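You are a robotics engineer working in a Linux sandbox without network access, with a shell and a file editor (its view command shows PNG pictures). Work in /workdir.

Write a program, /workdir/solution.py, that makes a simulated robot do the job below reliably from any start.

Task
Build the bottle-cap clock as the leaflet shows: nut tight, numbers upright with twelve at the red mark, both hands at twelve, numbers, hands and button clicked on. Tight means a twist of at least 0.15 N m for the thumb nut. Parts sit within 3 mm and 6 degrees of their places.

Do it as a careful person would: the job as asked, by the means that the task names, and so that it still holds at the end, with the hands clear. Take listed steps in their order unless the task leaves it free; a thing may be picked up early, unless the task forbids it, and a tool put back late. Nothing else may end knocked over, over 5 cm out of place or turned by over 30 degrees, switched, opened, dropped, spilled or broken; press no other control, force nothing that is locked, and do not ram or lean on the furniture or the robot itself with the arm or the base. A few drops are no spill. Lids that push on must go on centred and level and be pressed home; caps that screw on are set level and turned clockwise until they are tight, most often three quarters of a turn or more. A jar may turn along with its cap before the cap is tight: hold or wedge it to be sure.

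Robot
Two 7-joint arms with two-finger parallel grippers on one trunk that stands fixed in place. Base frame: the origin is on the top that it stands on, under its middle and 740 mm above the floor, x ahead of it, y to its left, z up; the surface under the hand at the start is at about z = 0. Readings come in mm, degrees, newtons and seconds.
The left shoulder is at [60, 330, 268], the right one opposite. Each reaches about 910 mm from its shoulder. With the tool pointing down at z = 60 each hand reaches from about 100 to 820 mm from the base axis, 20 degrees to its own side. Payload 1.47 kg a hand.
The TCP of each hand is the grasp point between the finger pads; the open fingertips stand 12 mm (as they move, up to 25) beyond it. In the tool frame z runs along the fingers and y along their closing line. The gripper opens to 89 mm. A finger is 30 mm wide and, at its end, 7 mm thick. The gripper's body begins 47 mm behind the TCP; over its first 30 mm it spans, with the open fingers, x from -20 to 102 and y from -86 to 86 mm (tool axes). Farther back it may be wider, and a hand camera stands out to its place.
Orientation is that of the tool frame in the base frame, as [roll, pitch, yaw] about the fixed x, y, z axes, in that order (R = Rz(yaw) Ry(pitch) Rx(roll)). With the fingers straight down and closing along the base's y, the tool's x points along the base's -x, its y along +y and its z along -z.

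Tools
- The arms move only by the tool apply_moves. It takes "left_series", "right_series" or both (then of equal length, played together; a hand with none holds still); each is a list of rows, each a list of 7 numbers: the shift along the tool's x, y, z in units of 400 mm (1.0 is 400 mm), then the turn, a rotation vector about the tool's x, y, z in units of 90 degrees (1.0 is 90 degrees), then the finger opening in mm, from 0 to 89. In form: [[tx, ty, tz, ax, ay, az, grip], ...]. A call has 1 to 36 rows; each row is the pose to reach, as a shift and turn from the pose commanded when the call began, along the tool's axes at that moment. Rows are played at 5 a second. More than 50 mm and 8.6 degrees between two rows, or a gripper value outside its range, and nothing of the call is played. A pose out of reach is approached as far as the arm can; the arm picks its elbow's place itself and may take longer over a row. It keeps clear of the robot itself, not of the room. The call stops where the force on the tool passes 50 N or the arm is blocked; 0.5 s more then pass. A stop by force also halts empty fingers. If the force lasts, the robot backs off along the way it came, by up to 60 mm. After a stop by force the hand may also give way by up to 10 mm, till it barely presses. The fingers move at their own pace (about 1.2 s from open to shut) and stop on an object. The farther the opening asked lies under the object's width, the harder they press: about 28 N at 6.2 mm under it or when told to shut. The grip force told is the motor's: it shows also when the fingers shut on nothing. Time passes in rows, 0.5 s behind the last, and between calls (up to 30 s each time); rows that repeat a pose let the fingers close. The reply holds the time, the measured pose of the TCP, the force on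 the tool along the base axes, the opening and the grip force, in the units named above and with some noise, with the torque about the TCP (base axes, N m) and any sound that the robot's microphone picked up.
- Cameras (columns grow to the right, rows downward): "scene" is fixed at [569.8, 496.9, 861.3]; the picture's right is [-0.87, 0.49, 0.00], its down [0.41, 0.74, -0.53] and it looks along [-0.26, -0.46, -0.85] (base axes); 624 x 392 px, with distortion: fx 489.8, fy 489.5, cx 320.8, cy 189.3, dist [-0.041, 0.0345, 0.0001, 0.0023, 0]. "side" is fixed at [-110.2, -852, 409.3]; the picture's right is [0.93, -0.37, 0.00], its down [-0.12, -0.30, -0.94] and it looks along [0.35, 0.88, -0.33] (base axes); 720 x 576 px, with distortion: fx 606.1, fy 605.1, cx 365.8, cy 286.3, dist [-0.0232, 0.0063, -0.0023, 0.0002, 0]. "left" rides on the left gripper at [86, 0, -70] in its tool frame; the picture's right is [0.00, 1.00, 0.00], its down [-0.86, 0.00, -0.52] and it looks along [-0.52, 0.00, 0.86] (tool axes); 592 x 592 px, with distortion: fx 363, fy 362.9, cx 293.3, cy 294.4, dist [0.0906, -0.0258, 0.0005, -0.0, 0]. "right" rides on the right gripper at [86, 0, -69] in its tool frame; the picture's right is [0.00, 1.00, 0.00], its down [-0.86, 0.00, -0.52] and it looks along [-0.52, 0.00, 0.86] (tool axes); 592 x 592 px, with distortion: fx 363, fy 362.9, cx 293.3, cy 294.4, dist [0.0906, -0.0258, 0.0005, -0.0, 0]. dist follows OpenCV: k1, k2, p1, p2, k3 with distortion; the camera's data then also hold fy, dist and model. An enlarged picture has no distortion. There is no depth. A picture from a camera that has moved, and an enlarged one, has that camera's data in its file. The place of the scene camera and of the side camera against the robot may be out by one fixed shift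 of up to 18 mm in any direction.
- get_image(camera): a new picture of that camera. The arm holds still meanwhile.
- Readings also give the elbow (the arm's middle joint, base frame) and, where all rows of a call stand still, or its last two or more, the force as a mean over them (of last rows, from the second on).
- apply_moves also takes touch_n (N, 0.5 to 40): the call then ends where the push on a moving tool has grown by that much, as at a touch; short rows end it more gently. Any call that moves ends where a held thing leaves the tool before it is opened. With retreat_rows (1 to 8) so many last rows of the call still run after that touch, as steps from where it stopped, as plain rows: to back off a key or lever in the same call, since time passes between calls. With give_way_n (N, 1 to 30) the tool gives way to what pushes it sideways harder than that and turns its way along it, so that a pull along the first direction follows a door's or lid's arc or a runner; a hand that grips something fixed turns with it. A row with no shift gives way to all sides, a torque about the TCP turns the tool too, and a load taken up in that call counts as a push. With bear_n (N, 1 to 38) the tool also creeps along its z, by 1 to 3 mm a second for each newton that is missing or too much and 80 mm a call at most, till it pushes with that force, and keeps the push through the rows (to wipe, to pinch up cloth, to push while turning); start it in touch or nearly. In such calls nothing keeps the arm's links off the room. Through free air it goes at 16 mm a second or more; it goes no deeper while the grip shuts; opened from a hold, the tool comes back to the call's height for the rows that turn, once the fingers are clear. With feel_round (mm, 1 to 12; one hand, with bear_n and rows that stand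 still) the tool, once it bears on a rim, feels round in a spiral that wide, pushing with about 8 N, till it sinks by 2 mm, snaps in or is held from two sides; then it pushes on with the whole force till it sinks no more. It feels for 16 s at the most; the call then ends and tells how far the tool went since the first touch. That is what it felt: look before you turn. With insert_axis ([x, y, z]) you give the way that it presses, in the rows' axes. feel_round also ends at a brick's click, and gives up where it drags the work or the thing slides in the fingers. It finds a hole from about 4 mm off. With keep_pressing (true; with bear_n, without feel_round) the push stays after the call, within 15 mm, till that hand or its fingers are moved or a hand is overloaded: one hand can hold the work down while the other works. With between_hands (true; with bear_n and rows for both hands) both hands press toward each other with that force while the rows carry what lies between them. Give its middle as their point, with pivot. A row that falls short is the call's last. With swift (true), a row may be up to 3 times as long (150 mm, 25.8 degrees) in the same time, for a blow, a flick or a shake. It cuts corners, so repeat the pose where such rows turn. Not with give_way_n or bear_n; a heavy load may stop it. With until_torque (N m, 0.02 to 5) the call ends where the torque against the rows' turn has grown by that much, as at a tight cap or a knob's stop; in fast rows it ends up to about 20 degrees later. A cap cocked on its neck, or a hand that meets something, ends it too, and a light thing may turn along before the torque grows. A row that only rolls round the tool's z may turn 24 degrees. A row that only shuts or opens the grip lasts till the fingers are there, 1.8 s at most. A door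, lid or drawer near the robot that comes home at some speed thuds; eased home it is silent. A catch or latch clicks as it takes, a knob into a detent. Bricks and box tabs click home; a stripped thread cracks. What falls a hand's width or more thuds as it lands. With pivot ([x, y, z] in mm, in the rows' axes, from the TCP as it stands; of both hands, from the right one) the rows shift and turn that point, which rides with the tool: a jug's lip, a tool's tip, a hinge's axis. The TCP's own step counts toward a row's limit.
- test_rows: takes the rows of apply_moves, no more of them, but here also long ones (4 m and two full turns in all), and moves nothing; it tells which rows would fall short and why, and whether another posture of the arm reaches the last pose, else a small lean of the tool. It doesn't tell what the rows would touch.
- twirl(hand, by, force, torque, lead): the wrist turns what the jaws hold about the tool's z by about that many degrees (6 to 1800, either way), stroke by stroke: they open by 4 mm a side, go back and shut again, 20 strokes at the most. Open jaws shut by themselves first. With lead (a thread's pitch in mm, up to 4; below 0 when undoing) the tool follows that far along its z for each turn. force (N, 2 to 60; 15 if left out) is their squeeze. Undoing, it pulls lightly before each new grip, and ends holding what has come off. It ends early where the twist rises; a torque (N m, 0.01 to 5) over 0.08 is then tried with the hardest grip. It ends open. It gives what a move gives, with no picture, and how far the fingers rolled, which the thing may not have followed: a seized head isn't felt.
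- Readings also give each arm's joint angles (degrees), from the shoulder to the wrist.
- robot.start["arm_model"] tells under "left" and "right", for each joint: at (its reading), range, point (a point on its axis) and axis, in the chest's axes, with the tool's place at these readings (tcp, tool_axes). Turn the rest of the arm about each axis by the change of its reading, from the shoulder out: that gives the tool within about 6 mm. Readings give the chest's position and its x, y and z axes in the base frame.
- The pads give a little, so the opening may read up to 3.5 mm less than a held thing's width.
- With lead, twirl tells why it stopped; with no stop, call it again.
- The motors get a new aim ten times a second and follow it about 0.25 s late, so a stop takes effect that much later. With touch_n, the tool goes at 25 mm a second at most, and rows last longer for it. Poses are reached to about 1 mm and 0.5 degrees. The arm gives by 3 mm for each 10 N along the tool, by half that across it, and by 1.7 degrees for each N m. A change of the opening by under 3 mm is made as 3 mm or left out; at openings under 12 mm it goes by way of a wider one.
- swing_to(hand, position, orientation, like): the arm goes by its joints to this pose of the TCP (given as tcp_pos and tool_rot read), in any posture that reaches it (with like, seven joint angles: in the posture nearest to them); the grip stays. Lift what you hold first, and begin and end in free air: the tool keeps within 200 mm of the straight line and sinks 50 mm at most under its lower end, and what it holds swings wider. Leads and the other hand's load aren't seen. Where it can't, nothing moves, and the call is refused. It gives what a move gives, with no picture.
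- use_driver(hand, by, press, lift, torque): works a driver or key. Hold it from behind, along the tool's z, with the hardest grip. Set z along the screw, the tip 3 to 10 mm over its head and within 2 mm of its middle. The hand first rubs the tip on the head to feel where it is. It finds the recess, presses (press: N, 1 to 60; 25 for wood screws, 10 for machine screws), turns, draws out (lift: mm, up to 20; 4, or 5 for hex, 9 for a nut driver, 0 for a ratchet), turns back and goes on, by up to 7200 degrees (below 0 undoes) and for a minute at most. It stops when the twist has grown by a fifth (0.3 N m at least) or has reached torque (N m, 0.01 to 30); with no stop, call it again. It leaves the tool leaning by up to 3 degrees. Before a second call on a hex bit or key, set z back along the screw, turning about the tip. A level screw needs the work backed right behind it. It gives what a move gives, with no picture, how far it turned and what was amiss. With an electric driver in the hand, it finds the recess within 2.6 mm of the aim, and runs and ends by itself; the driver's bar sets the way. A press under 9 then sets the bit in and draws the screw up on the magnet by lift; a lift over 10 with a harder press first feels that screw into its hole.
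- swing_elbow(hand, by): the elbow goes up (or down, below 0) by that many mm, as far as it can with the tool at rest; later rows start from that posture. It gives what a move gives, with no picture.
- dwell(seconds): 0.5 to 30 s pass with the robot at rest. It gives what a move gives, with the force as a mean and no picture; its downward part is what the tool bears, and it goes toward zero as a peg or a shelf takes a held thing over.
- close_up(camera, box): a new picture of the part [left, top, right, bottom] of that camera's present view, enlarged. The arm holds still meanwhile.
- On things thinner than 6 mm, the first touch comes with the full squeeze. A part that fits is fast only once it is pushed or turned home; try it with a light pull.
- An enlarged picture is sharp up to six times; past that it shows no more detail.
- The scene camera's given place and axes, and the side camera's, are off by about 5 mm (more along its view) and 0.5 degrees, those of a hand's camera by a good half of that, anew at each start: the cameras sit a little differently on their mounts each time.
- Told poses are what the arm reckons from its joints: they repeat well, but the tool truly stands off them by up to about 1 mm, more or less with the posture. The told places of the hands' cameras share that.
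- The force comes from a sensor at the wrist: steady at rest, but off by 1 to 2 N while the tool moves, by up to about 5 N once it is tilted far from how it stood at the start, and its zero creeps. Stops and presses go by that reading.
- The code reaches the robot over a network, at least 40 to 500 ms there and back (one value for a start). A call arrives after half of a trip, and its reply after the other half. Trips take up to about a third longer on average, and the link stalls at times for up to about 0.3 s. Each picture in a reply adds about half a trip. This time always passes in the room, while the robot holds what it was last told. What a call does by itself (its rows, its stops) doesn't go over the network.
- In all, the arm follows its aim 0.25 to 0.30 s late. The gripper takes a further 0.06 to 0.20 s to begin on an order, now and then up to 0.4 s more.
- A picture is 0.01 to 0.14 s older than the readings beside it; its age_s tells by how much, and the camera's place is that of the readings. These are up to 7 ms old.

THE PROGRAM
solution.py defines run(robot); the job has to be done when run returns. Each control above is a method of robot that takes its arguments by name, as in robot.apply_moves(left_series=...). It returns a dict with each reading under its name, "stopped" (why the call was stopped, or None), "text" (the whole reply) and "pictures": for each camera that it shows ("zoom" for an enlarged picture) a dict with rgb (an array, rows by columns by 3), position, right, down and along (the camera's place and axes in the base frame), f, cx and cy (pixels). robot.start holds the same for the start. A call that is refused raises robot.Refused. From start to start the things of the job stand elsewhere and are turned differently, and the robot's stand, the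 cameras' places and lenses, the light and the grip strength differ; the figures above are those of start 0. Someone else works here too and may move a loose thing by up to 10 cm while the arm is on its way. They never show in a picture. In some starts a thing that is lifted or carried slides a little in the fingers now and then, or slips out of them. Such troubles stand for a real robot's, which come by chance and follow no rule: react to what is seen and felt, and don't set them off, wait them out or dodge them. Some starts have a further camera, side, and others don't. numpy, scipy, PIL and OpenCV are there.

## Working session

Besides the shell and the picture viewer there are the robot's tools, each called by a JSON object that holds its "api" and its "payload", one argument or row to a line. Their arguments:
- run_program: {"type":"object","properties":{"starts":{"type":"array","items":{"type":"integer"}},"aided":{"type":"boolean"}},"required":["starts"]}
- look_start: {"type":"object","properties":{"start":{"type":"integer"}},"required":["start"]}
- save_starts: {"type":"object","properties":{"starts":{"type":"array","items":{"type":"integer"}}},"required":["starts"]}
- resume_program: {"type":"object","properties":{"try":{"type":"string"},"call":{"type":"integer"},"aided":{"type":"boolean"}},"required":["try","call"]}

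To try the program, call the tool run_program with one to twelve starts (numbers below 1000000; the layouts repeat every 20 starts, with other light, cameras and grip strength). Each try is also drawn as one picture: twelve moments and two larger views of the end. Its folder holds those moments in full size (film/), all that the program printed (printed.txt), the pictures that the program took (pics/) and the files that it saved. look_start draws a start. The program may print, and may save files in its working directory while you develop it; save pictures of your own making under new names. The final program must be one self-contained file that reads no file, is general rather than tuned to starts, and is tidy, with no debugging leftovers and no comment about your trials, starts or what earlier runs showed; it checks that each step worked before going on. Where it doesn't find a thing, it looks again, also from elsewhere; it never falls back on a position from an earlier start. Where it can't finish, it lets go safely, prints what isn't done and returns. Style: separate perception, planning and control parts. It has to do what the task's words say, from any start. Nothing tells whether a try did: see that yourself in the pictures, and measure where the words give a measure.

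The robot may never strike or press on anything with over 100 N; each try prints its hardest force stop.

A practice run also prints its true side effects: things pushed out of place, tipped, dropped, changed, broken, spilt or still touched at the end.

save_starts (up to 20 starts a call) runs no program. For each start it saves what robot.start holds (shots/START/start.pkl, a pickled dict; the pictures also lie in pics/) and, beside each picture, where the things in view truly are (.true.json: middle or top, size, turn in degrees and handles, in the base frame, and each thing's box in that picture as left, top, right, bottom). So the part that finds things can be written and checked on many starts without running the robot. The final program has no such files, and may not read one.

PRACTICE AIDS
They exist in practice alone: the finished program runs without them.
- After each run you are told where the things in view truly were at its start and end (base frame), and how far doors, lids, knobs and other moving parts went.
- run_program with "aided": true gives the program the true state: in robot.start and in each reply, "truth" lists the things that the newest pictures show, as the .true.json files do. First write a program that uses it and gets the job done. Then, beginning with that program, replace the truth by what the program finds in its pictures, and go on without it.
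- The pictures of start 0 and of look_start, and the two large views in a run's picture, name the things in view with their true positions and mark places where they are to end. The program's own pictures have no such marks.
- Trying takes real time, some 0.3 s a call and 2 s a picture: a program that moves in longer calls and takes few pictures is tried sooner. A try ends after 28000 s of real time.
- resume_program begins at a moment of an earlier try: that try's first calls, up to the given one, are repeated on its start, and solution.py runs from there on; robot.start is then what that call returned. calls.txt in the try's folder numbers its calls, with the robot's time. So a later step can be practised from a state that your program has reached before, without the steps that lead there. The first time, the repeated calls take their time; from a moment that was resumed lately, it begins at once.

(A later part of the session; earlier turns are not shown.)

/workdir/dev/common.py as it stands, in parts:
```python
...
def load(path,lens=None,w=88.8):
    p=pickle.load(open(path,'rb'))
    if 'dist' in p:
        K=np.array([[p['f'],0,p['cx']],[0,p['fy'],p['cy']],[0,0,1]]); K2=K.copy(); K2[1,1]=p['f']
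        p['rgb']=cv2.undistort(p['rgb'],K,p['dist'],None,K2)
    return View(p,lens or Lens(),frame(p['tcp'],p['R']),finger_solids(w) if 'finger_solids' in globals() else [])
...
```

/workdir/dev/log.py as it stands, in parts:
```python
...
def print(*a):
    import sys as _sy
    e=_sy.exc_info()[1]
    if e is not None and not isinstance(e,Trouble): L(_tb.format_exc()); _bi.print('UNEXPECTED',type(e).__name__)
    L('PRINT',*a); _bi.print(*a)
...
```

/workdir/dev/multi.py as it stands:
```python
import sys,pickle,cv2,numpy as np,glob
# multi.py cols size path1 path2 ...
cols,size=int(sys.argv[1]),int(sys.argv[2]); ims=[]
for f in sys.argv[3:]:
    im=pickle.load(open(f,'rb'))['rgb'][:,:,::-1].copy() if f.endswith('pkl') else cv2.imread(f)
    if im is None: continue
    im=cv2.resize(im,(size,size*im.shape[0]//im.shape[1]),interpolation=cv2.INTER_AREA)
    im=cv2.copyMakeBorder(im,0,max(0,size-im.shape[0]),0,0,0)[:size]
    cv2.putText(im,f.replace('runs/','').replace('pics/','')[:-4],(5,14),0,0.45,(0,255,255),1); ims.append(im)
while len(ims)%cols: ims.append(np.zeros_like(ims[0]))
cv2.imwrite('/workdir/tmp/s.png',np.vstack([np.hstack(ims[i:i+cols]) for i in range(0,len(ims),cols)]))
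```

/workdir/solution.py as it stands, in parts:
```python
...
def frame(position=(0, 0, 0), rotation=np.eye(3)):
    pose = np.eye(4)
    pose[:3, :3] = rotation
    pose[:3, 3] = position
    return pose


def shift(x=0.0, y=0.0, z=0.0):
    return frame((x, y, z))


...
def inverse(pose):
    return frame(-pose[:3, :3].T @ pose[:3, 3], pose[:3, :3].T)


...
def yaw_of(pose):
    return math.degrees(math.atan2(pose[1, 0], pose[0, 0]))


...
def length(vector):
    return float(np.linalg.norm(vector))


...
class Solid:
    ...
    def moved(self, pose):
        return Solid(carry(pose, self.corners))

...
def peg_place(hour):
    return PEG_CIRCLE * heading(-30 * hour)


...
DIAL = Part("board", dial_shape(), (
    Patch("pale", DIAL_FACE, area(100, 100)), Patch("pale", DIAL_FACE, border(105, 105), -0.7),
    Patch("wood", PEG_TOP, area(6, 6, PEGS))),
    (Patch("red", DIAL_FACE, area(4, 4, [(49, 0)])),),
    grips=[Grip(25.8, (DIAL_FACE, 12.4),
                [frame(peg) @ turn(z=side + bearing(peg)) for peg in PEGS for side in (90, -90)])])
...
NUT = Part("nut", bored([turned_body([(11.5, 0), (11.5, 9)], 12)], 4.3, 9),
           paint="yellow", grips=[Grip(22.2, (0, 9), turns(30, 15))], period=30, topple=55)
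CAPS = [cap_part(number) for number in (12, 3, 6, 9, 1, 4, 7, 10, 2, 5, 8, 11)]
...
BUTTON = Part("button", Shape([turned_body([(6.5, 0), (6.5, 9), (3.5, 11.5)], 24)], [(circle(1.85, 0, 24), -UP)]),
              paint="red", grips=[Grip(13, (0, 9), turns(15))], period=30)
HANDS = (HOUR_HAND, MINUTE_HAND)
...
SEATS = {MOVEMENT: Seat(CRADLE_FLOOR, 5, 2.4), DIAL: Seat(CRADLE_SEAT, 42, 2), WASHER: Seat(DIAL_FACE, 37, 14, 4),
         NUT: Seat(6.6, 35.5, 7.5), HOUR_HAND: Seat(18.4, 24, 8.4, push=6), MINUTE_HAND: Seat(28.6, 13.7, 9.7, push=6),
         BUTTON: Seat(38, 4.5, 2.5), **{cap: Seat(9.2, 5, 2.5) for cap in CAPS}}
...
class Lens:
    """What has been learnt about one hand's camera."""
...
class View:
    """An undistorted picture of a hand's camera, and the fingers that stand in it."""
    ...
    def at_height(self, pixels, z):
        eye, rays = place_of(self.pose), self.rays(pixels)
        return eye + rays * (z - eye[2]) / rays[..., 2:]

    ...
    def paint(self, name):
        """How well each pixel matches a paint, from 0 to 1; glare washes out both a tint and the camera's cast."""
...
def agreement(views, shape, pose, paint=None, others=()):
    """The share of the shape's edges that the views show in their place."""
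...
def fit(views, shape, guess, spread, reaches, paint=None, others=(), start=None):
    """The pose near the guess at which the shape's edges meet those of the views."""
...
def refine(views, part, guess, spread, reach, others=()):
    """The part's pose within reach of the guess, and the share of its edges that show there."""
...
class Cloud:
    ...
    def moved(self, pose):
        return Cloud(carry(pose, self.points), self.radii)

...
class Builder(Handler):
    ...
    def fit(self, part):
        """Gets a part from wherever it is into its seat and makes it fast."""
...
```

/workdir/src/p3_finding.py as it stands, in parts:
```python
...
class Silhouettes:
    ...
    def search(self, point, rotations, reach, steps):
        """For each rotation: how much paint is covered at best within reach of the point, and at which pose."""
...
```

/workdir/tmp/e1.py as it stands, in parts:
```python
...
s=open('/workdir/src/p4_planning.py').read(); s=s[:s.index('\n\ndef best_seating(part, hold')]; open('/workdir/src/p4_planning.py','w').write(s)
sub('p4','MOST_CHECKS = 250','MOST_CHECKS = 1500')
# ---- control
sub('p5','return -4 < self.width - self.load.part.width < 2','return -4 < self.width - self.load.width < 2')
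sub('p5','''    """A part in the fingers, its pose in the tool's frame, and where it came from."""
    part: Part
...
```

View /workdir/tmp/s.png

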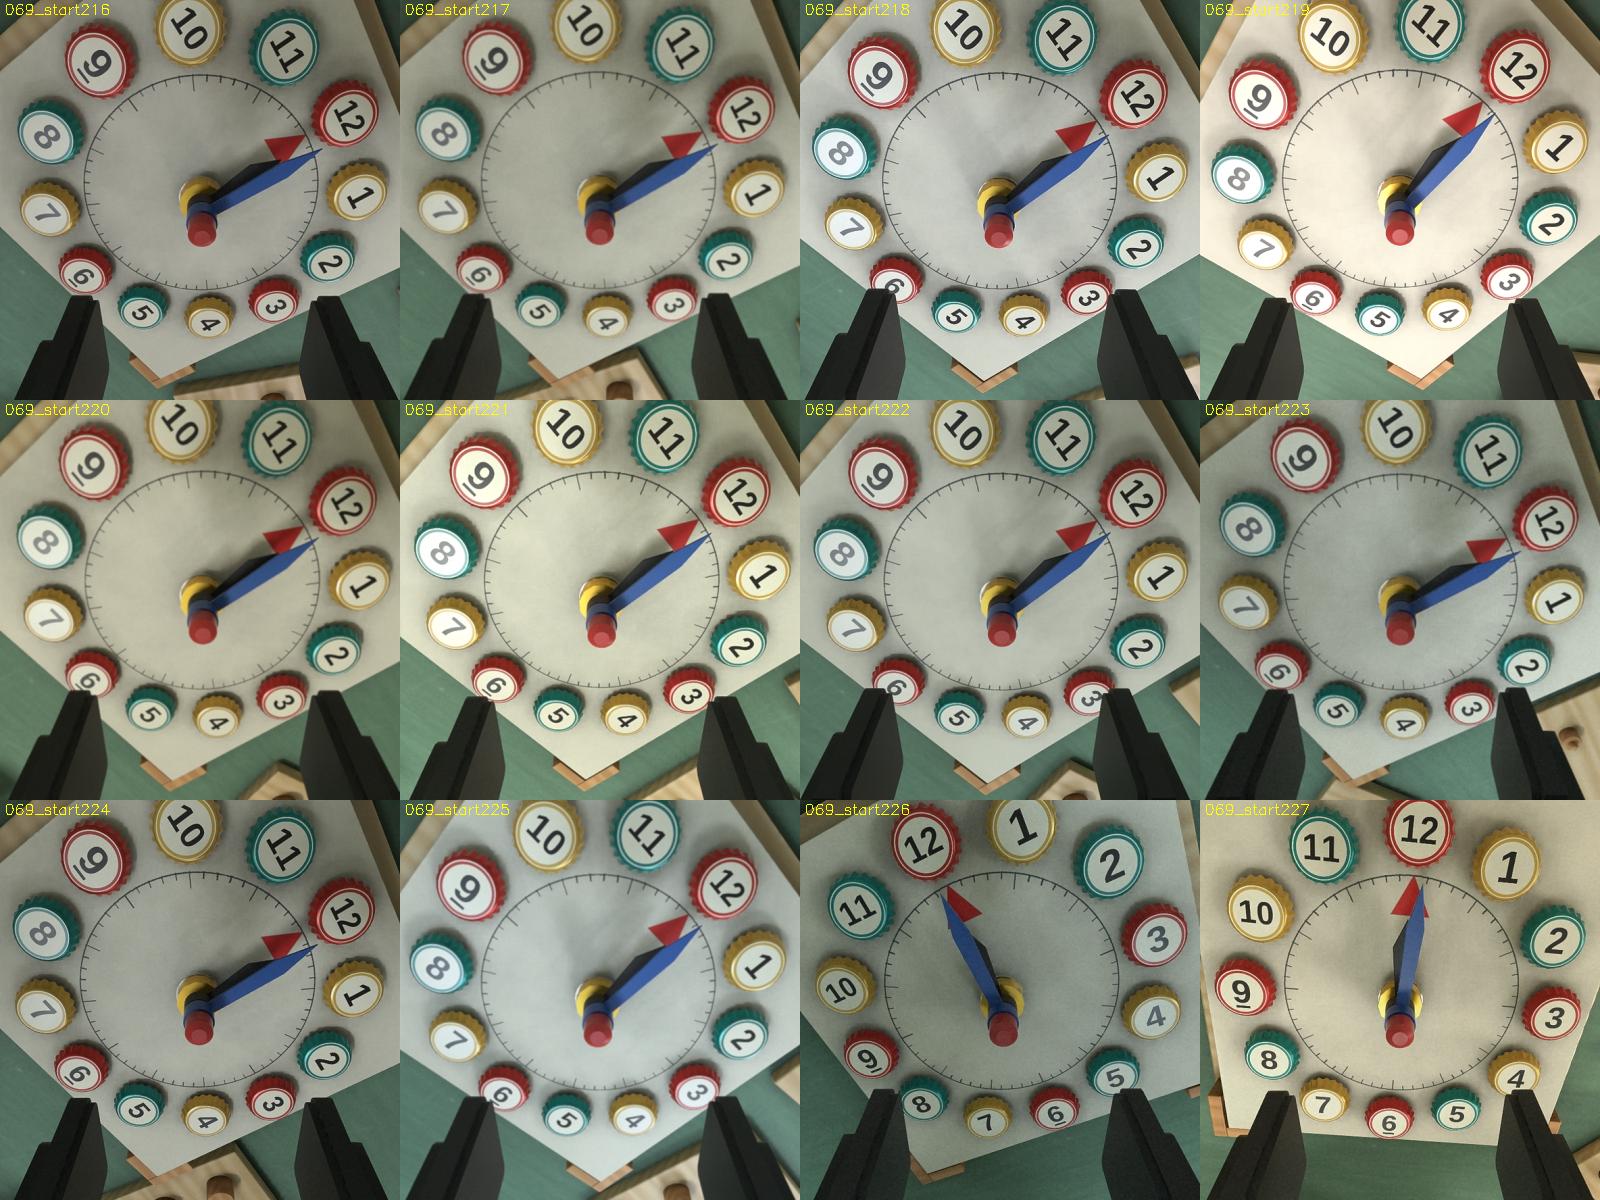

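```bash
cd /workdir; cat > dev/measure.py <<'E'
import sys,glob,os,json,cv2,numpy as np
G={}; exec(open('/workdir/solution.py').read(),G); globals().update(G)
for d in sorted(glob.glob(f'/workdir/runs/{sys.argv[1]}_*')):
    f=sorted(glob.glob(d+'/pics/*.png'),key=lambda p:int(os.path.basename(p).split('_')[0]))[-1]
    j=json.load(open(f[:-4]+'.json')); j['rgb']=cv2.imread(f)[:,:,::-1]
    v=View(j,Lens(),np.eye(4),[])
    red=(v.paint('red')>0.5); c=v.at_height(v.size/2,35); best=None
    for dx in (-6,0,6):
        for dy in (-6,0,6):
            g=frame((c[0]+dx,c[1]+dy,28)); caps=[g@shift(*peg_place(k.number)[:2],9.2) for k in CAPS]
            others=[s.moved(p) for k,p in zip(CAPS,caps) for s in k.shape.solids]
            p=fit([v],DIAL.shape,g,(8,8,6,1,1,3),(7,5,3.5,2.5,1.5,1,0.6),None,others); a=agreement([v],DIAL.shape,p,None,others)
            if best is None or a>best[0]: best=a,p
    a,p=best; out=[]
    for h in HANDS:
        seat=p@shift(z=SEATS[h].height); others=[s.moved(p@shift(z=SEATS[o].height)) for o in (*HANDS,BUTTON,NUT) if o is not h for s in o.shape.solids]
        q,sh=refine([v],h,seat,(1.5,1.5,0.7,0.5,0.5,8),3,others); r=inverse(seat)@q
        out.append(f'{h.name}: {yaw_of(r):5.1f} deg, aside {length(r[:2,3]):.1f}, shown {sh:.2f}')
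    q,sh=refine([v],BUTTON,p@shift(z=38),(1.5,1.5,1,1,1,0),2,[]); r=inverse(p@shift(z=38))@q
    print(os.path.basename(d),f'board {a:.2f}',*out,f'button aside {length(r[:2,3]):.1f} up {r[2,3]:.1f} shown {sh:.2f}',sep=' | ')
E
python3 dev/measure.py 069
```

```text
069_start216 | board 0.91 | hour hand:   0.9 deg, aside 1.4, shown 0.93 | minute hand:  -1.1 deg, aside 1.6, shown 0.88 | button aside 1.6 up -0.4 shown 0.82
069_start217 | board 0.77 | hour hand:   1.3 deg, aside 0.9, shown 0.95 | minute hand:   0.3 deg, aside 0.9, shown 0.87 | button aside 0.9 up -1.0 shown 0.80
069_start218 | board 0.83 | hour hand:  -0.1 deg, aside 0.4, shown 0.97 | minute hand:   0.0 deg, aside 0.4, shown 0.90 | button aside 0.3 up 0.0 shown 0.84
069_start219 | board 0.74 | hour hand:   1.1 deg, aside 0.3, shown 0.94 | minute hand:  -0.7 deg, aside 0.4, shown 0.89 | button aside 0.3 up -0.1 shown 0.92
069_start220 | board 0.77 | hour hand:   1.2 deg, aside 0.8, shown 0.90 | minute hand:  -0.5 deg, aside 1.1, shown 0.89 | button aside 0.7 up -1.1 shown 0.81
069_start221 | board 0.74 | hour hand:   1.2 deg, aside 0.4, shown 0.89 | minute hand:   0.3 deg, aside 0.4, shown 0.88 | button aside 0.4 up -0.5 shown 0.80
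069_start222 | board 0.80 | hour hand:   0.8 deg, aside 0.7, shown 0.97 | minute hand:   0.3 deg, aside 0.7, shown 0.88 | button aside 0.8 up -0.2 shown 0.85
069_start223 | board 0.77 | hour hand:   0.7 deg, aside 0.9, shown 0.91 | minute hand:  -0.3 deg, aside 1.1, shown 0.89 | button aside 1.1 up -0.7 shown 0.83
069_start224 | board 0.79 | hour hand:   0.5 deg, aside 0.8, shown 0.94 | minute hand:   0.3 deg, aside 1.2, shown 0.85 | button aside 1.3 up -0.2 shown 0.81
069_start225 | board 0.73 | hour hand:   1.0 deg, aside 1.0, shown 0.93 | minute hand:  -0.9 deg, aside 1.1, shown 0.90 | button aside 1.0 up -0.8 shown 0.84
069_start226 | board 0.84 | hour hand:   0.5 deg, aside 0.2, shown 0.93 | minute hand:   0.3 deg, aside 0.7, shown 0.86 | button aside 0.3 up 0.0 shown 0.83
069_start227 | board 0.82 | hour hand:   0.7 deg, aside 1.0, shown 0.85 | minute hand:  -3.4 deg, aside 1.0, shown 0.84 | button aside 1.0 up 0.0 shown 0.90
```

```bash
cd /workdir; for r in 065 066 068; do python3 dev/measure.py $r; done | awk -F'|' '{split($3,a," ");split($4,b," "); printf "%s h %s m %s; ", substr($1,10), a[3], b[3]}'; echo; cd runs/069_start227; ls pics | grep png | sort -n | tail -14 | tr '\n' ' '; tail -75 calls.txt | awk '{printf "%s:%s ", $1, substr($4,1,5)}'
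```

```text
180  h 1.4 m -1.1; 181  h 1.2 m 0.4; 182  h 1.8 m 0.1; 183  h 1.4 m 0.0; 184  h 0.7 m 0.3; 185  h 1.2 m 0.7; 186  h 0.1 m 1.3; 187  h -0.4 m -0.5; 188  h 1.3 m 0.2; 189  h 1.0 m -0.0; 190  h 0.6 m 0.0; 191  h 0.8 m 1.0; 192  h -0.7 m -1.1; 193  h 1.1 m -0.8; 194  h 0.5 m -0.4; 195  h 0.7 m 0.1; 196  h 1.4 m 0.1; 197  h 1.8 m 0.1; 198  h 1.0 m 1.2; 199  h 1.8 m -1.0; 203  h 0.8 m -0.4; 206  h -0.4 m -2.0; 207  h 0.3 m -0.1; 209  h 1.9 m -0.7; 200  h 1.4 m -0.0; 201  h 1.9 m -0.6; 202  h 1.7 m -0.5; 204  h 2.0 m 0.2; 205  h -0.6 m -1.5; 208  h 0.6 m -1.3; 210  h 1.5 m -0.1; 211  h 0.2 m 0.5; 212  h -0.2 m -0.6; 213  h 0.9 m -1.3; 214  h -0.2 m 0.5; 215  h 1.0 m 1.1; 
681_zoom.png 686_zoom.png 690_zoom.png 696_zoom.png 698_zoom.png 708_zoom.png 709_zoom.png 714_zoom.png 722_zoom.png 723_zoom.png 734_zoom.png 735_zoom.png 738_zoom.png 739_zoom.png 616:close 617:test_ 618:test_ 619:test_ 620:apply 621:close 622:apply 623:apply 624:apply 625:test_ 626:apply 627:test_ 628:apply 629:close 630:close 631:apply 632:apply 633:apply 634:close 635:apply 636:apply 637:apply 638:close 639:apply 640:apply 641:apply 642:apply 643:apply 644:close 645:apply 646:close 647:apply 648:apply 649:apply 650:apply 651:apply 652:apply 653:apply 654:test_ 655:apply 656:close 657:close 658:test_ 659:test_ 660:test_ 661:apply 662:close 663:apply 664:apply 665:apply 666:test_ 667:apply 668:test_ 669:apply 670:close 671:close 672:apply 673:apply 674:apply 675:apply 676:apply 677:apply 678:apply 679:test_ 680:apply 681:close 682:close 683:test_ 684:apply 685:close 686:close 687:test_ 688:apply 689:swing 690:dwell 
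```

```bash
cd /workdir; P=runs/069_start227/pics; python3 dev/multi.py 3 440 $P/686_zoom.png $P/690_zoom.png $P/696_zoom.png $P/698_zoom.png $P/709_zoom.png $P/739_zoom.png; grep -h onshaft runs/068_start20[0-5]/log.txt | cut -c1-110 | head -40
```

```text
  onshaft hour hand v 175 [-0.13, 0.14, 0.83, 0.08, 0.8] shown 0.95
  onshaft hour hand v 176 [-0.2, 0.27, 0.67, 0.64, 0.74] shown 0.99
  onshaft hour hand v 178 [-0.04, 0.38, 0.16, 0.59, 0.68] shown 0.96
  onshaft minute hand v 183 [0.2, 0.44, 1.57, 0.77, 3.0] shown 0.88
  onshaft minute hand v 184 [0.42, 0.2, 1.49, 1.8, 0.55] shown 0.88
  onshaft minute hand v 185 [0.7, 0.06, 1.42, 0.01, 0.41] shown 0.88
  onshaft minute hand v 187 [0.32, 0.57, 0.46, 0.33, 0.65] shown 0.87
  onshaft hour hand v 132 [-0.61, 0.03, 0.75, 0.62, 3.6] shown 0.96
  onshaft hour hand v 133 [-0.59, 0.17, 0.12, 1.03, 0.83] shown 1.0
  onshaft hour hand v 135 [0.03, -0.18, 0.02, 1.62, 0.5] shown 0.89
  onshaft minute hand v 139 [0.49, -0.15, 1.44, -0.64, 3.52] shown 0.86
  onshaft minute hand v 140 [1.03, 0.13, 1.42, -0.53, 0.39] shown 0.84
  onshaft minute hand v 142 [0.11, 0.14, 0.42, -0.74, 0.71] shown 0.87
  onshaft hour hand v 129 [0.2, 0.21, 1.18, 0.23, 1.55] shown 0.95
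  onshaft hour hand v 130 [-0.01, 0.3, 0.66, 0.98, 0.58] shown 0.98
  onshaft hour hand v 132 [0.19, 0.13, 0.64, 1.13, 0.44] shown 0.88
  onshaft minute hand v 136 [-0.97, 0.14, 1.43, -0.4, 3.66] shown 0.91
  onshaft minute hand v 137 [-0.23, -0.27, 1.44, -1.04, 0.93] shown 0.94
  onshaft minute hand v 139 [0.52, 0.66, 1.44, -0.35, 0.54] shown 0.85
  onshaft hour hand v 145 [0.0, -0.09, 1.42, 0.6, 3.21] shown 0.96
  onshaft hour hand v 146 [0.1, -0.11, 0.7, 0.83, 0.46] shown 0.99
  onshaft hour hand v 148 [0.23, 0.45, 1.12, 1.32, 0.46] shown 0.89
  onshaft minute hand v 159 [0.4, 0.05, 1.43, 0.11, 3.27] shown 0.86
  onshaft minute hand v 160 [0.8, -0.02, 1.06, 0.79, 0.39] shown 0.86
  onshaft minute hand v 162 [0.21, 0.27, 0.58, 0.31, 0.35] shown 0.83
  onshaft hour hand v 132 [0.23, 0.23, 1.5, -0.18, 2.67] shown 0.97
  onshaft hour hand v 133 [0.24, 0.09, 0.91, -0.12, 0.7] shown 0.98
  onshaft hour hand v 135 [0.28, 0.47, 0.7, -0.98, 0.64] shown 0.93
  onshaft minute hand v 139 [0.37, 0.06, 1.65, 0.05, 3.2] shown 0.88
  onshaft minute hand v 140 [0.65, -0.12, 1.54, 1.31, 0.32] shown 0.94
  onshaft minute hand v 141 [0.88, 0.08, 1.63, 0.29, 0.42] shown 0.93
  onshaft minute hand v 143 [0.4, 0.78, 1.16, -1.55, 0.95] shown 0.87
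```

View /workdir/tmp/s.png

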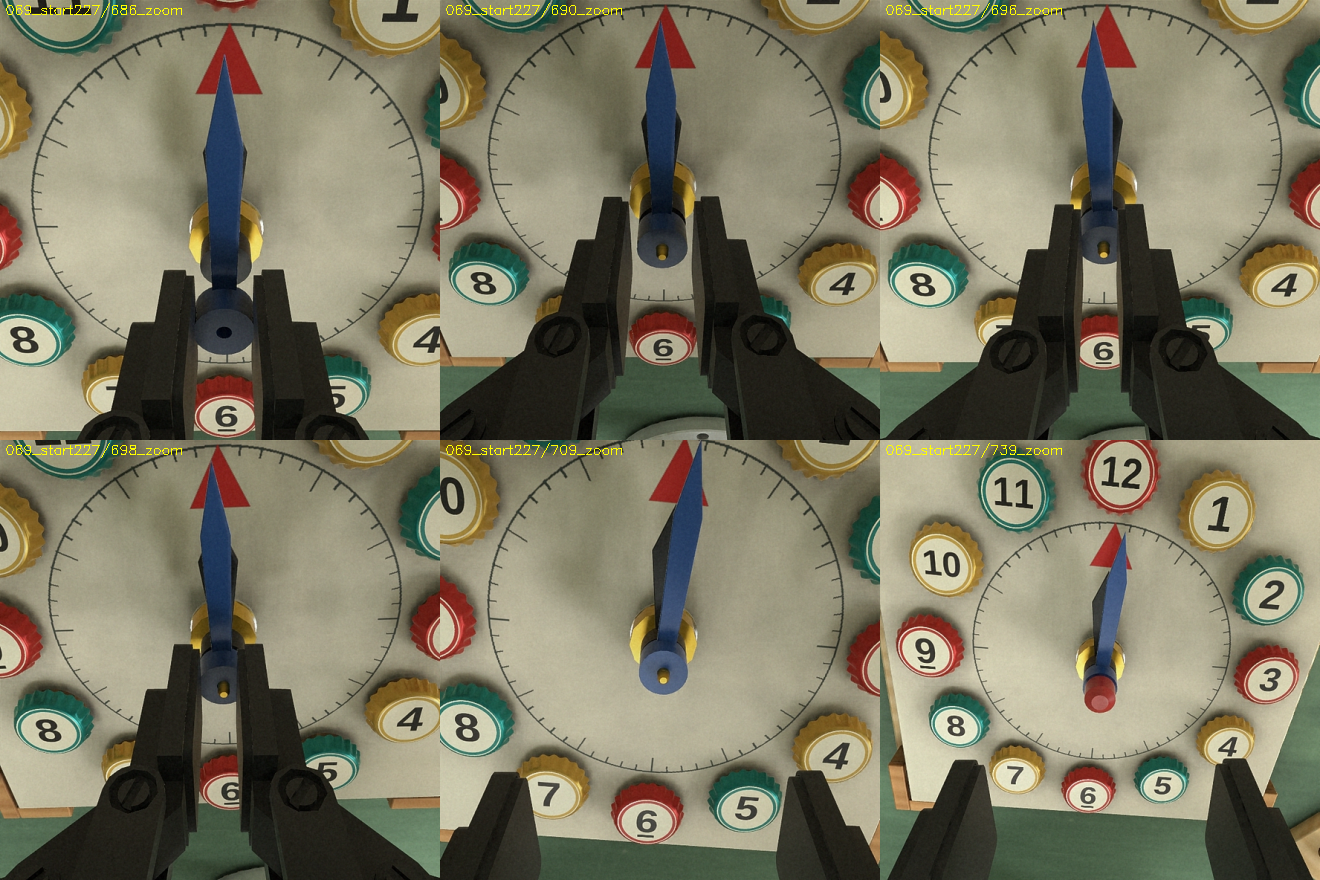

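```bash
cd /workdir; for r in 066_start207 066_start206 065_start187; do echo == $r; awk '/^STEP 19/{s=1} /^STEP 20/{s=0} s' runs/$r/log.txt | awk '/> touch_top/{t=1} t' | grep -v -E '^    view|offset|agree' | cut -c1-175 | head -19; done
```

```text
== 066_start207
 > touch_top minute hand
    r #724 1322.3 [344.0, -299.9, 98.6, -0.6, 0.8] w 19.2 F [1.1, 0.2, -0.6]
    r #725 1323.5 [346.0, -299.5, 98.2, 0.1, 0.1] w 19.2 F [1.0, 0.5, -0.2]
    r #726 1325.0 [346.1, -299.5, 98.3, 0.1, 0.1] w 9.9 F [0.9, 0.6, -0.3]
    r #727 1327.1 [345.8, -299.2, 92.0, 0.1, 0.1] w 9.9 F [1.2, 0.2, 0.4] stopped in row 6 (right hand): TOUCH
    r #728 1328.2 [346.0, -299.1, 91.9, 0.1, 0.1] w 9.9 F [0.7, 0.4, 2.3]
  onshaft minute hand v 164 [0.9, 0.03, 1.35, -0.19, 0.39] shown 0.91
 > press_home minute hand
    r #730 1331.0 [346.4, -299.1, 91.4, 0.1, 0.2] w 9.9 F [-6.5, -0.2, 15.8]
    r #731 1334.0 [347.9, -299.2, 90.2, 0.0, 0.3] w 6.7 F [-8.3, 0.3, 26.3] heard: snap
    r #732 1335.9 [347.3, -299.3, 90.5, 0.0, 0.4] w 3.5 F [3.1, -1.2, 1.5]
    r #733 1337.0 [345.6, -299.1, 93.9, -0.0, 0.3] w 9.3 F [0.8, 0.4, -0.4] stopped in row 1 (right hand): the held thing left the tool; the commanded pose is now the measured
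    r #734 1338.6 [345.8, -299.1, 93.9, -0.0, 0.3] w 23.0 F [0.8, 0.4, 0.0]
    r #735 1339.7 [345.8, -299.2, 97.9, -0.0, 0.3] w 23.0 F [0.9, 0.2, -0.6]
 > confirm minute hand
    r #736 1341.0 [346.0, -299.3, 118.2, 0.0, 0.4] w 23.0 F [1.0, 0.4, -0.4]
    r #738 1342.8 [327.9, -301.1, 133.4, 6.2, 0.1] w 60.2 F [0.8, 0.3, -0.3]
  onshaft minute hand v 166 [0.43, 0.24, 0.29, -0.04, 0.22] shown 0.9
== 066_start206
 > touch_top minute hand
    r #684 1135.5 [345.6, 200.4, 97.0, 0.7, 0.7] w 19.0 F [-1.0, -0.7, 0.2]
    r #685 1136.5 [345.7, 200.4, 96.8, -0.3, 0.2] w 19.0 F [-1.1, -0.8, 0.3]
    r #686 1138.0 [345.7, 200.4, 96.8, -0.3, 0.2] w 9.9 F [-1.0, -0.8, 0.3]
    r #687 1140.0 [345.7, 200.6, 91.4, -0.3, 0.2] w 9.9 F [-1.0, -0.8, 1.2] stopped in row 6 (right hand): TOUCH
    r #688 1141.1 [345.7, 200.7, 91.3, -0.3, 0.2] w 9.9 F [-1.0, -0.9, 2.9]
  onshaft minute hand v 147 [0.69, 0.38, 1.26, -0.2, 0.93] shown 0.85
 > press_home minute hand
    r #690 1144.3 [346.2, 201.8, 90.9, -0.4, 0.2] w 5.4 F [-2.2, -3.4, 11.0]
    r #691 1146.6 [346.5, 201.9, 90.1, -0.4, 0.1] w 5.1 F [-4.4, -7.2, 17.2] heard: snap
    r #692 1148.3 [346.3, 200.6, 90.2, -0.4, 0.1] w 9.2 F [-0.6, -0.6, 2.6] stopped in row 6 (right hand): the held thing left the tool; the commanded pose is now the measured
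    r #693 1149.1 [346.4, 200.7, 94.0, -0.4, 0.1] w 9.9 F [-0.9, -0.5, 0.3]
    r #694 1150.6 [346.3, 200.7, 93.9, -0.4, 0.1] w 22.8 F [-1.0, -0.5, 0.3]
    r #695 1151.6 [346.4, 200.7, 98.1, -0.4, 0.1] w 22.8 F [-0.8, -0.5, 0.2]
 > confirm minute hand
    r #696 1152.9 [346.4, 200.6, 118.1, -0.4, 0.1] w 22.8 F [-0.9, -0.5, 0.2]
    r #698 1155.9 [336.7, 184.1, 132.4, 61.8, 0.1] w 59.8 F [-0.9, -0.4, 0.2]
  onshaft minute hand v 149 [-0.02, 0.35, 0.13, -1.59, 0.46] shown 0.84
== 065_start187
 > touch_top minute hand
    r #661 1348.9 [343.8, -299.8, 97.3, -0.2, 0.4] w 19.1 F [0.6, 1.0, -0.6]
    r #662 1350.3 [345.4, -299.0, 96.8, -0.2, 0.2] w 19.1 F [0.5, 0.5, -1.1]
    r #663 1352.1 [345.5, -298.8, 96.8, -0.2, 0.2] w 8.6 F [0.6, 0.7, -0.8]
    r #664 1354.3 [345.4, -299.0, 91.4, -0.2, 0.2] w 8.6 F [0.3, 0.7, -0.6] stopped in row 6 (right hand): TOUCH
    r #665 1355.6 [345.8, -298.9, 91.3, -0.2, 0.2] w 8.6 F [0.8, 1.0, 1.4]
  onshaft minute hand v 146 [0.94, 0.05, 1.29, -0.52, 0.57] shown 0.88
 > press_home minute hand
    r #667 1359.1 [345.9, -299.2, 90.8, -0.2, 0.3] w 8.6 F [-6.2, 0.1, 15.2]
    r #668 1361.7 [346.2, -299.2, 89.8, -0.2, 0.3] w 9.0 F [-9.8, 0.3, 25.3] heard: snap
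    r #669 1363.9 [346.0, -299.1, 90.1, -0.2, 0.2] w 8.6 F [-0.4, 0.8, 3.1]
    r #670 1365.1 [345.7, -299.0, 92.8, -0.2, 0.2] w 8.6 F [0.7, 0.8, -1.2]
    r #671 1366.8 [345.9, -299.0, 92.9, -0.2, 0.2] w 22.6 F [0.6, 0.5, -1.0]
    r #672 1368.2 [345.4, -299.1, 97.1, -0.2, 0.2] w 22.6 F [0.7, 0.3, -1.1]
 > confirm minute hand
    r #673 1369.8 [345.1, -299.2, 117.6, -0.2, 0.2] w 22.6 F [0.9, 0.8, -1.1]
    r #675 1372.2 [328.6, -301.1, 132.3, 6.0, 0.2] w 59.7 F [1.0, 1.1, -0.6]
  onshaft minute hand v 148 [0.37, 0.0, -0.1, -0.49, 0.22] shown 0.9
```

```bash
cd /workdir; cat > dev/presses.py <<'E'
import sys,glob,re,numpy as np
rows=[]
for r in sys.argv[1:]:
  for d in sorted(glob.glob(f'/workdir/runs/{r}_*')):
    L=open(d+'/log.txt').read().split('\n')
    for i,l in enumerate(L):
        m=re.match(r' > press_home (hour|minute) hand',l)
        if not m: continue
        on=lambda ls:next((eval(re.search(r'\[.*\]',x).group()) for x in ls if 'onshaft '+m[1] in x),None)
        a,b=on(L[i::-1]),on(L[i:]); mv=lambda x:re.match(r'    [lr] #\d+ \S+ (\[.*?\]) w (\S+) F (\[.*?\])',x)
        p0=next(mv(x) for x in L[i::-1] if mv(x)); ms=[]
        for x in L[i+1:]:
            if x.startswith(' >'): break
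            if mv(x):
                ms.append(mv(x))
                if 'snap' in x: break
        P=np.array([eval(k[1]) for k in ms]); F=np.array([eval(k[3]) for k in ms])
        rows.append((m[1],d[-3:],a[3],b[3],b[3]-a[3],np.linalg.norm(P[:,:2]-eval(p0[1])[:2],axis=1).max(),min(float(k[2]) for k in ms),np.linalg.norm(F[:,:2],axis=1).max(),F[:,2].max(),len(ms)))
for h in ('hour','minute'):
    R=[r for r in rows if r[0]==h]; A=np.array([r[2:] for r in R])
    print(h,len(R),'change rms %.2f max %.2f | final rms %.2f max %.2f | slide mean %.2f max %.2f | collapsed %d | lateral %.1f | Fz %.1f max %.1f | calls %.1f'%(np.sqrt((A[:,2]**2).mean()),abs(A[:,2]).max(),np.sqrt((A[:,1]**2).mean()),abs(A[:,1]).max(),A[:,3].mean(),A[:,3].max(),(A[:,4]<7.5).sum(),A[:,5].mean(),A[:,6].mean(),A[:,6].max(),A[:,7].mean()))
    for r in sorted(R,key=lambda r:-abs(r[4]))[:4]: print('   ',r[1],np.round(r[2:],1).tolist())
E
python3 dev/presses.py 065 066 068
```

```text
hour 36 change rms 0.52 max 1.94 | final rms 0.80 max 1.62 | slide mean 1.02 max 2.52 | collapsed 8 | lateral 7.1 | Fz 19.2 max 26.8 | calls 1.9
    192 [1.0, -0.9, -1.9, 0.8, 3.2, 9.6, 22.0, 2.0]
    196 [0.1, 1.0, 1.0, 1.6, 6.0, 8.4, 19.3, 2.0]
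    214 [-0.2, -1.1, -0.9, 1.1, 4.3, 6.5, 14.6, 2.0]
    206 [0.8, -0.0, -0.9, 2.2, 9.9, 4.3, 14.8, 2.0]
minute 36 change rms 0.90 max 2.44 | final rms 0.82 max 1.67 | slide mean 0.97 max 2.35 | collapsed 12 | lateral 6.7 | Fz 18.9 max 26.3 | calls 1.8
    208 [0.8, -1.7, -2.4, 1.6, 10.0, 5.6, 17.3, 2.0]
    180 [1.1, -1.2, -2.3, 0.6, 6.1, 2.9, 12.1, 1.0]
    193 [1.0, -0.9, -1.9, 2.4, 9.9, 3.6, 17.2, 2.0]
    185 [-1.2, 0.7, 1.9, 1.6, 7.5, 5.5, 23.1, 2.0]
```

```bash
cd /workdir && md5sum solution.py && wc -l solution.py && python3 -c "import ast;ast.parse(open('solution.py').read());print('parses')" && grep -nE "open\(|pickle|json|truth|imwrite|\.save\(|np\.load" solution.py | head -20; grep -nE "^(import|from) " solution.py; sed -n 1,40p solution.py
```

```text
190e02d23fa2cb8ff67b78a22bf15714  solution.py
2834 solution.py
parses
9:import functools
10:import heapq
11:import itertools
12:import math
13:import re
14:from dataclasses import dataclass, field
16:import cv2
17:import numpy as np
18:from scipy import ndimage
19:from scipy.spatial import ConvexHull
20:from scipy.spatial.transform import Rotation
"""Builds the bottle-cap clock in the order of its leaflet.

The file has five parts: geometry, the shapes of the kit, perception, planning
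and control; the job at the end ties them together. Lengths are in mm, angles
in degrees, forces in N. A pose is a 4 x 4 matrix in the base frame. In a
part's own frame z is up, the origin lies in the middle of its underside and x
points to twelve o'clock.
"""
import functools
import heapq
import itertools
import math
import re
from dataclasses import dataclass, field

import cv2
import numpy as np
from scipy import ndimage
from scipy.spatial import ConvexHull
from scipy.spatial.transform import Rotation


class Trouble(Exception):
    """A step did not work out; the message says what was seen or felt."""


class Missing(Trouble):
    """Trying again would not help."""


# ---------------------------------------------------------------------------
# Geometry
# ---------------------------------------------------------------------------

UP = np.array([0.0, 0.0, 1.0])


def frame(position=(0, 0, 0), rotation=np.eye(3)):
    pose = np.eye(4)
    pose[:3, :3] = rotation
```

```bash
cd /workdir && python3 dev/measure.py 069 2>&1 | tail -40
```

```text
069_start216 | board 0.91 | hour hand:   0.9 deg, aside 1.4, shown 0.93 | minute hand:  -1.1 deg, aside 1.6, shown 0.88 | button aside 1.6 up -0.4 shown 0.82
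069_start217 | board 0.77 | hour hand:   1.3 deg, aside 0.9, shown 0.95 | minute hand:   0.3 deg, aside 0.9, shown 0.87 | button aside 0.9 up -1.0 shown 0.80
069_start218 | board 0.83 | hour hand:  -0.1 deg, aside 0.4, shown 0.97 | minute hand:   0.0 deg, aside 0.4, shown 0.90 | button aside 0.3 up 0.0 shown 0.84
069_start219 | board 0.74 | hour hand:   1.1 deg, aside 0.3, shown 0.94 | minute hand:  -0.7 deg, aside 0.4, shown 0.89 | button aside 0.3 up -0.1 shown 0.92
069_start220 | board 0.77 | hour hand:   1.2 deg, aside 0.8, shown 0.90 | minute hand:  -0.5 deg, aside 1.1, shown 0.89 | button aside 0.7 up -1.1 shown 0.81
069_start221 | board 0.74 | hour hand:   1.2 deg, aside 0.4, shown 0.89 | minute hand:   0.3 deg, aside 0.4, shown 0.88 | button aside 0.4 up -0.5 shown 0.80
069_start222 | board 0.80 | hour hand:   0.8 deg, aside 0.7, shown 0.97 | minute hand:   0.3 deg, aside 0.7, shown 0.88 | button aside 0.8 up -0.2 shown 0.85
069_start223 | board 0.77 | hour hand:   0.7 deg, aside 0.9, shown 0.91 | minute hand:  -0.3 deg, aside 1.1, shown 0.89 | button aside 1.1 up -0.7 shown 0.83
069_start224 | board 0.79 | hour hand:   0.5 deg, aside 0.8, shown 0.94 | minute hand:   0.3 deg, aside 1.2, shown 0.85 | button aside 1.3 up -0.2 shown 0.81
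069_start225 | board 0.73 | hour hand:   1.0 deg, aside 1.0, shown 0.93 | minute hand:  -0.9 deg, aside 1.1, shown 0.90 | button aside 1.0 up -0.8 shown 0.84
069_start226 | board 0.84 | hour hand:   0.5 deg, aside 0.2, shown 0.93 | minute hand:   0.3 deg, aside 0.7, shown 0.86 | button aside 0.3 up 0.0 shown 0.83
069_start227 | board 0.82 | hour hand:   0.7 deg, aside 1.0, shown 0.85 | minute hand:  -3.4 deg, aside 1.0, shown 0.84 | button aside 1.0 up 0.0 shown 0.90
```

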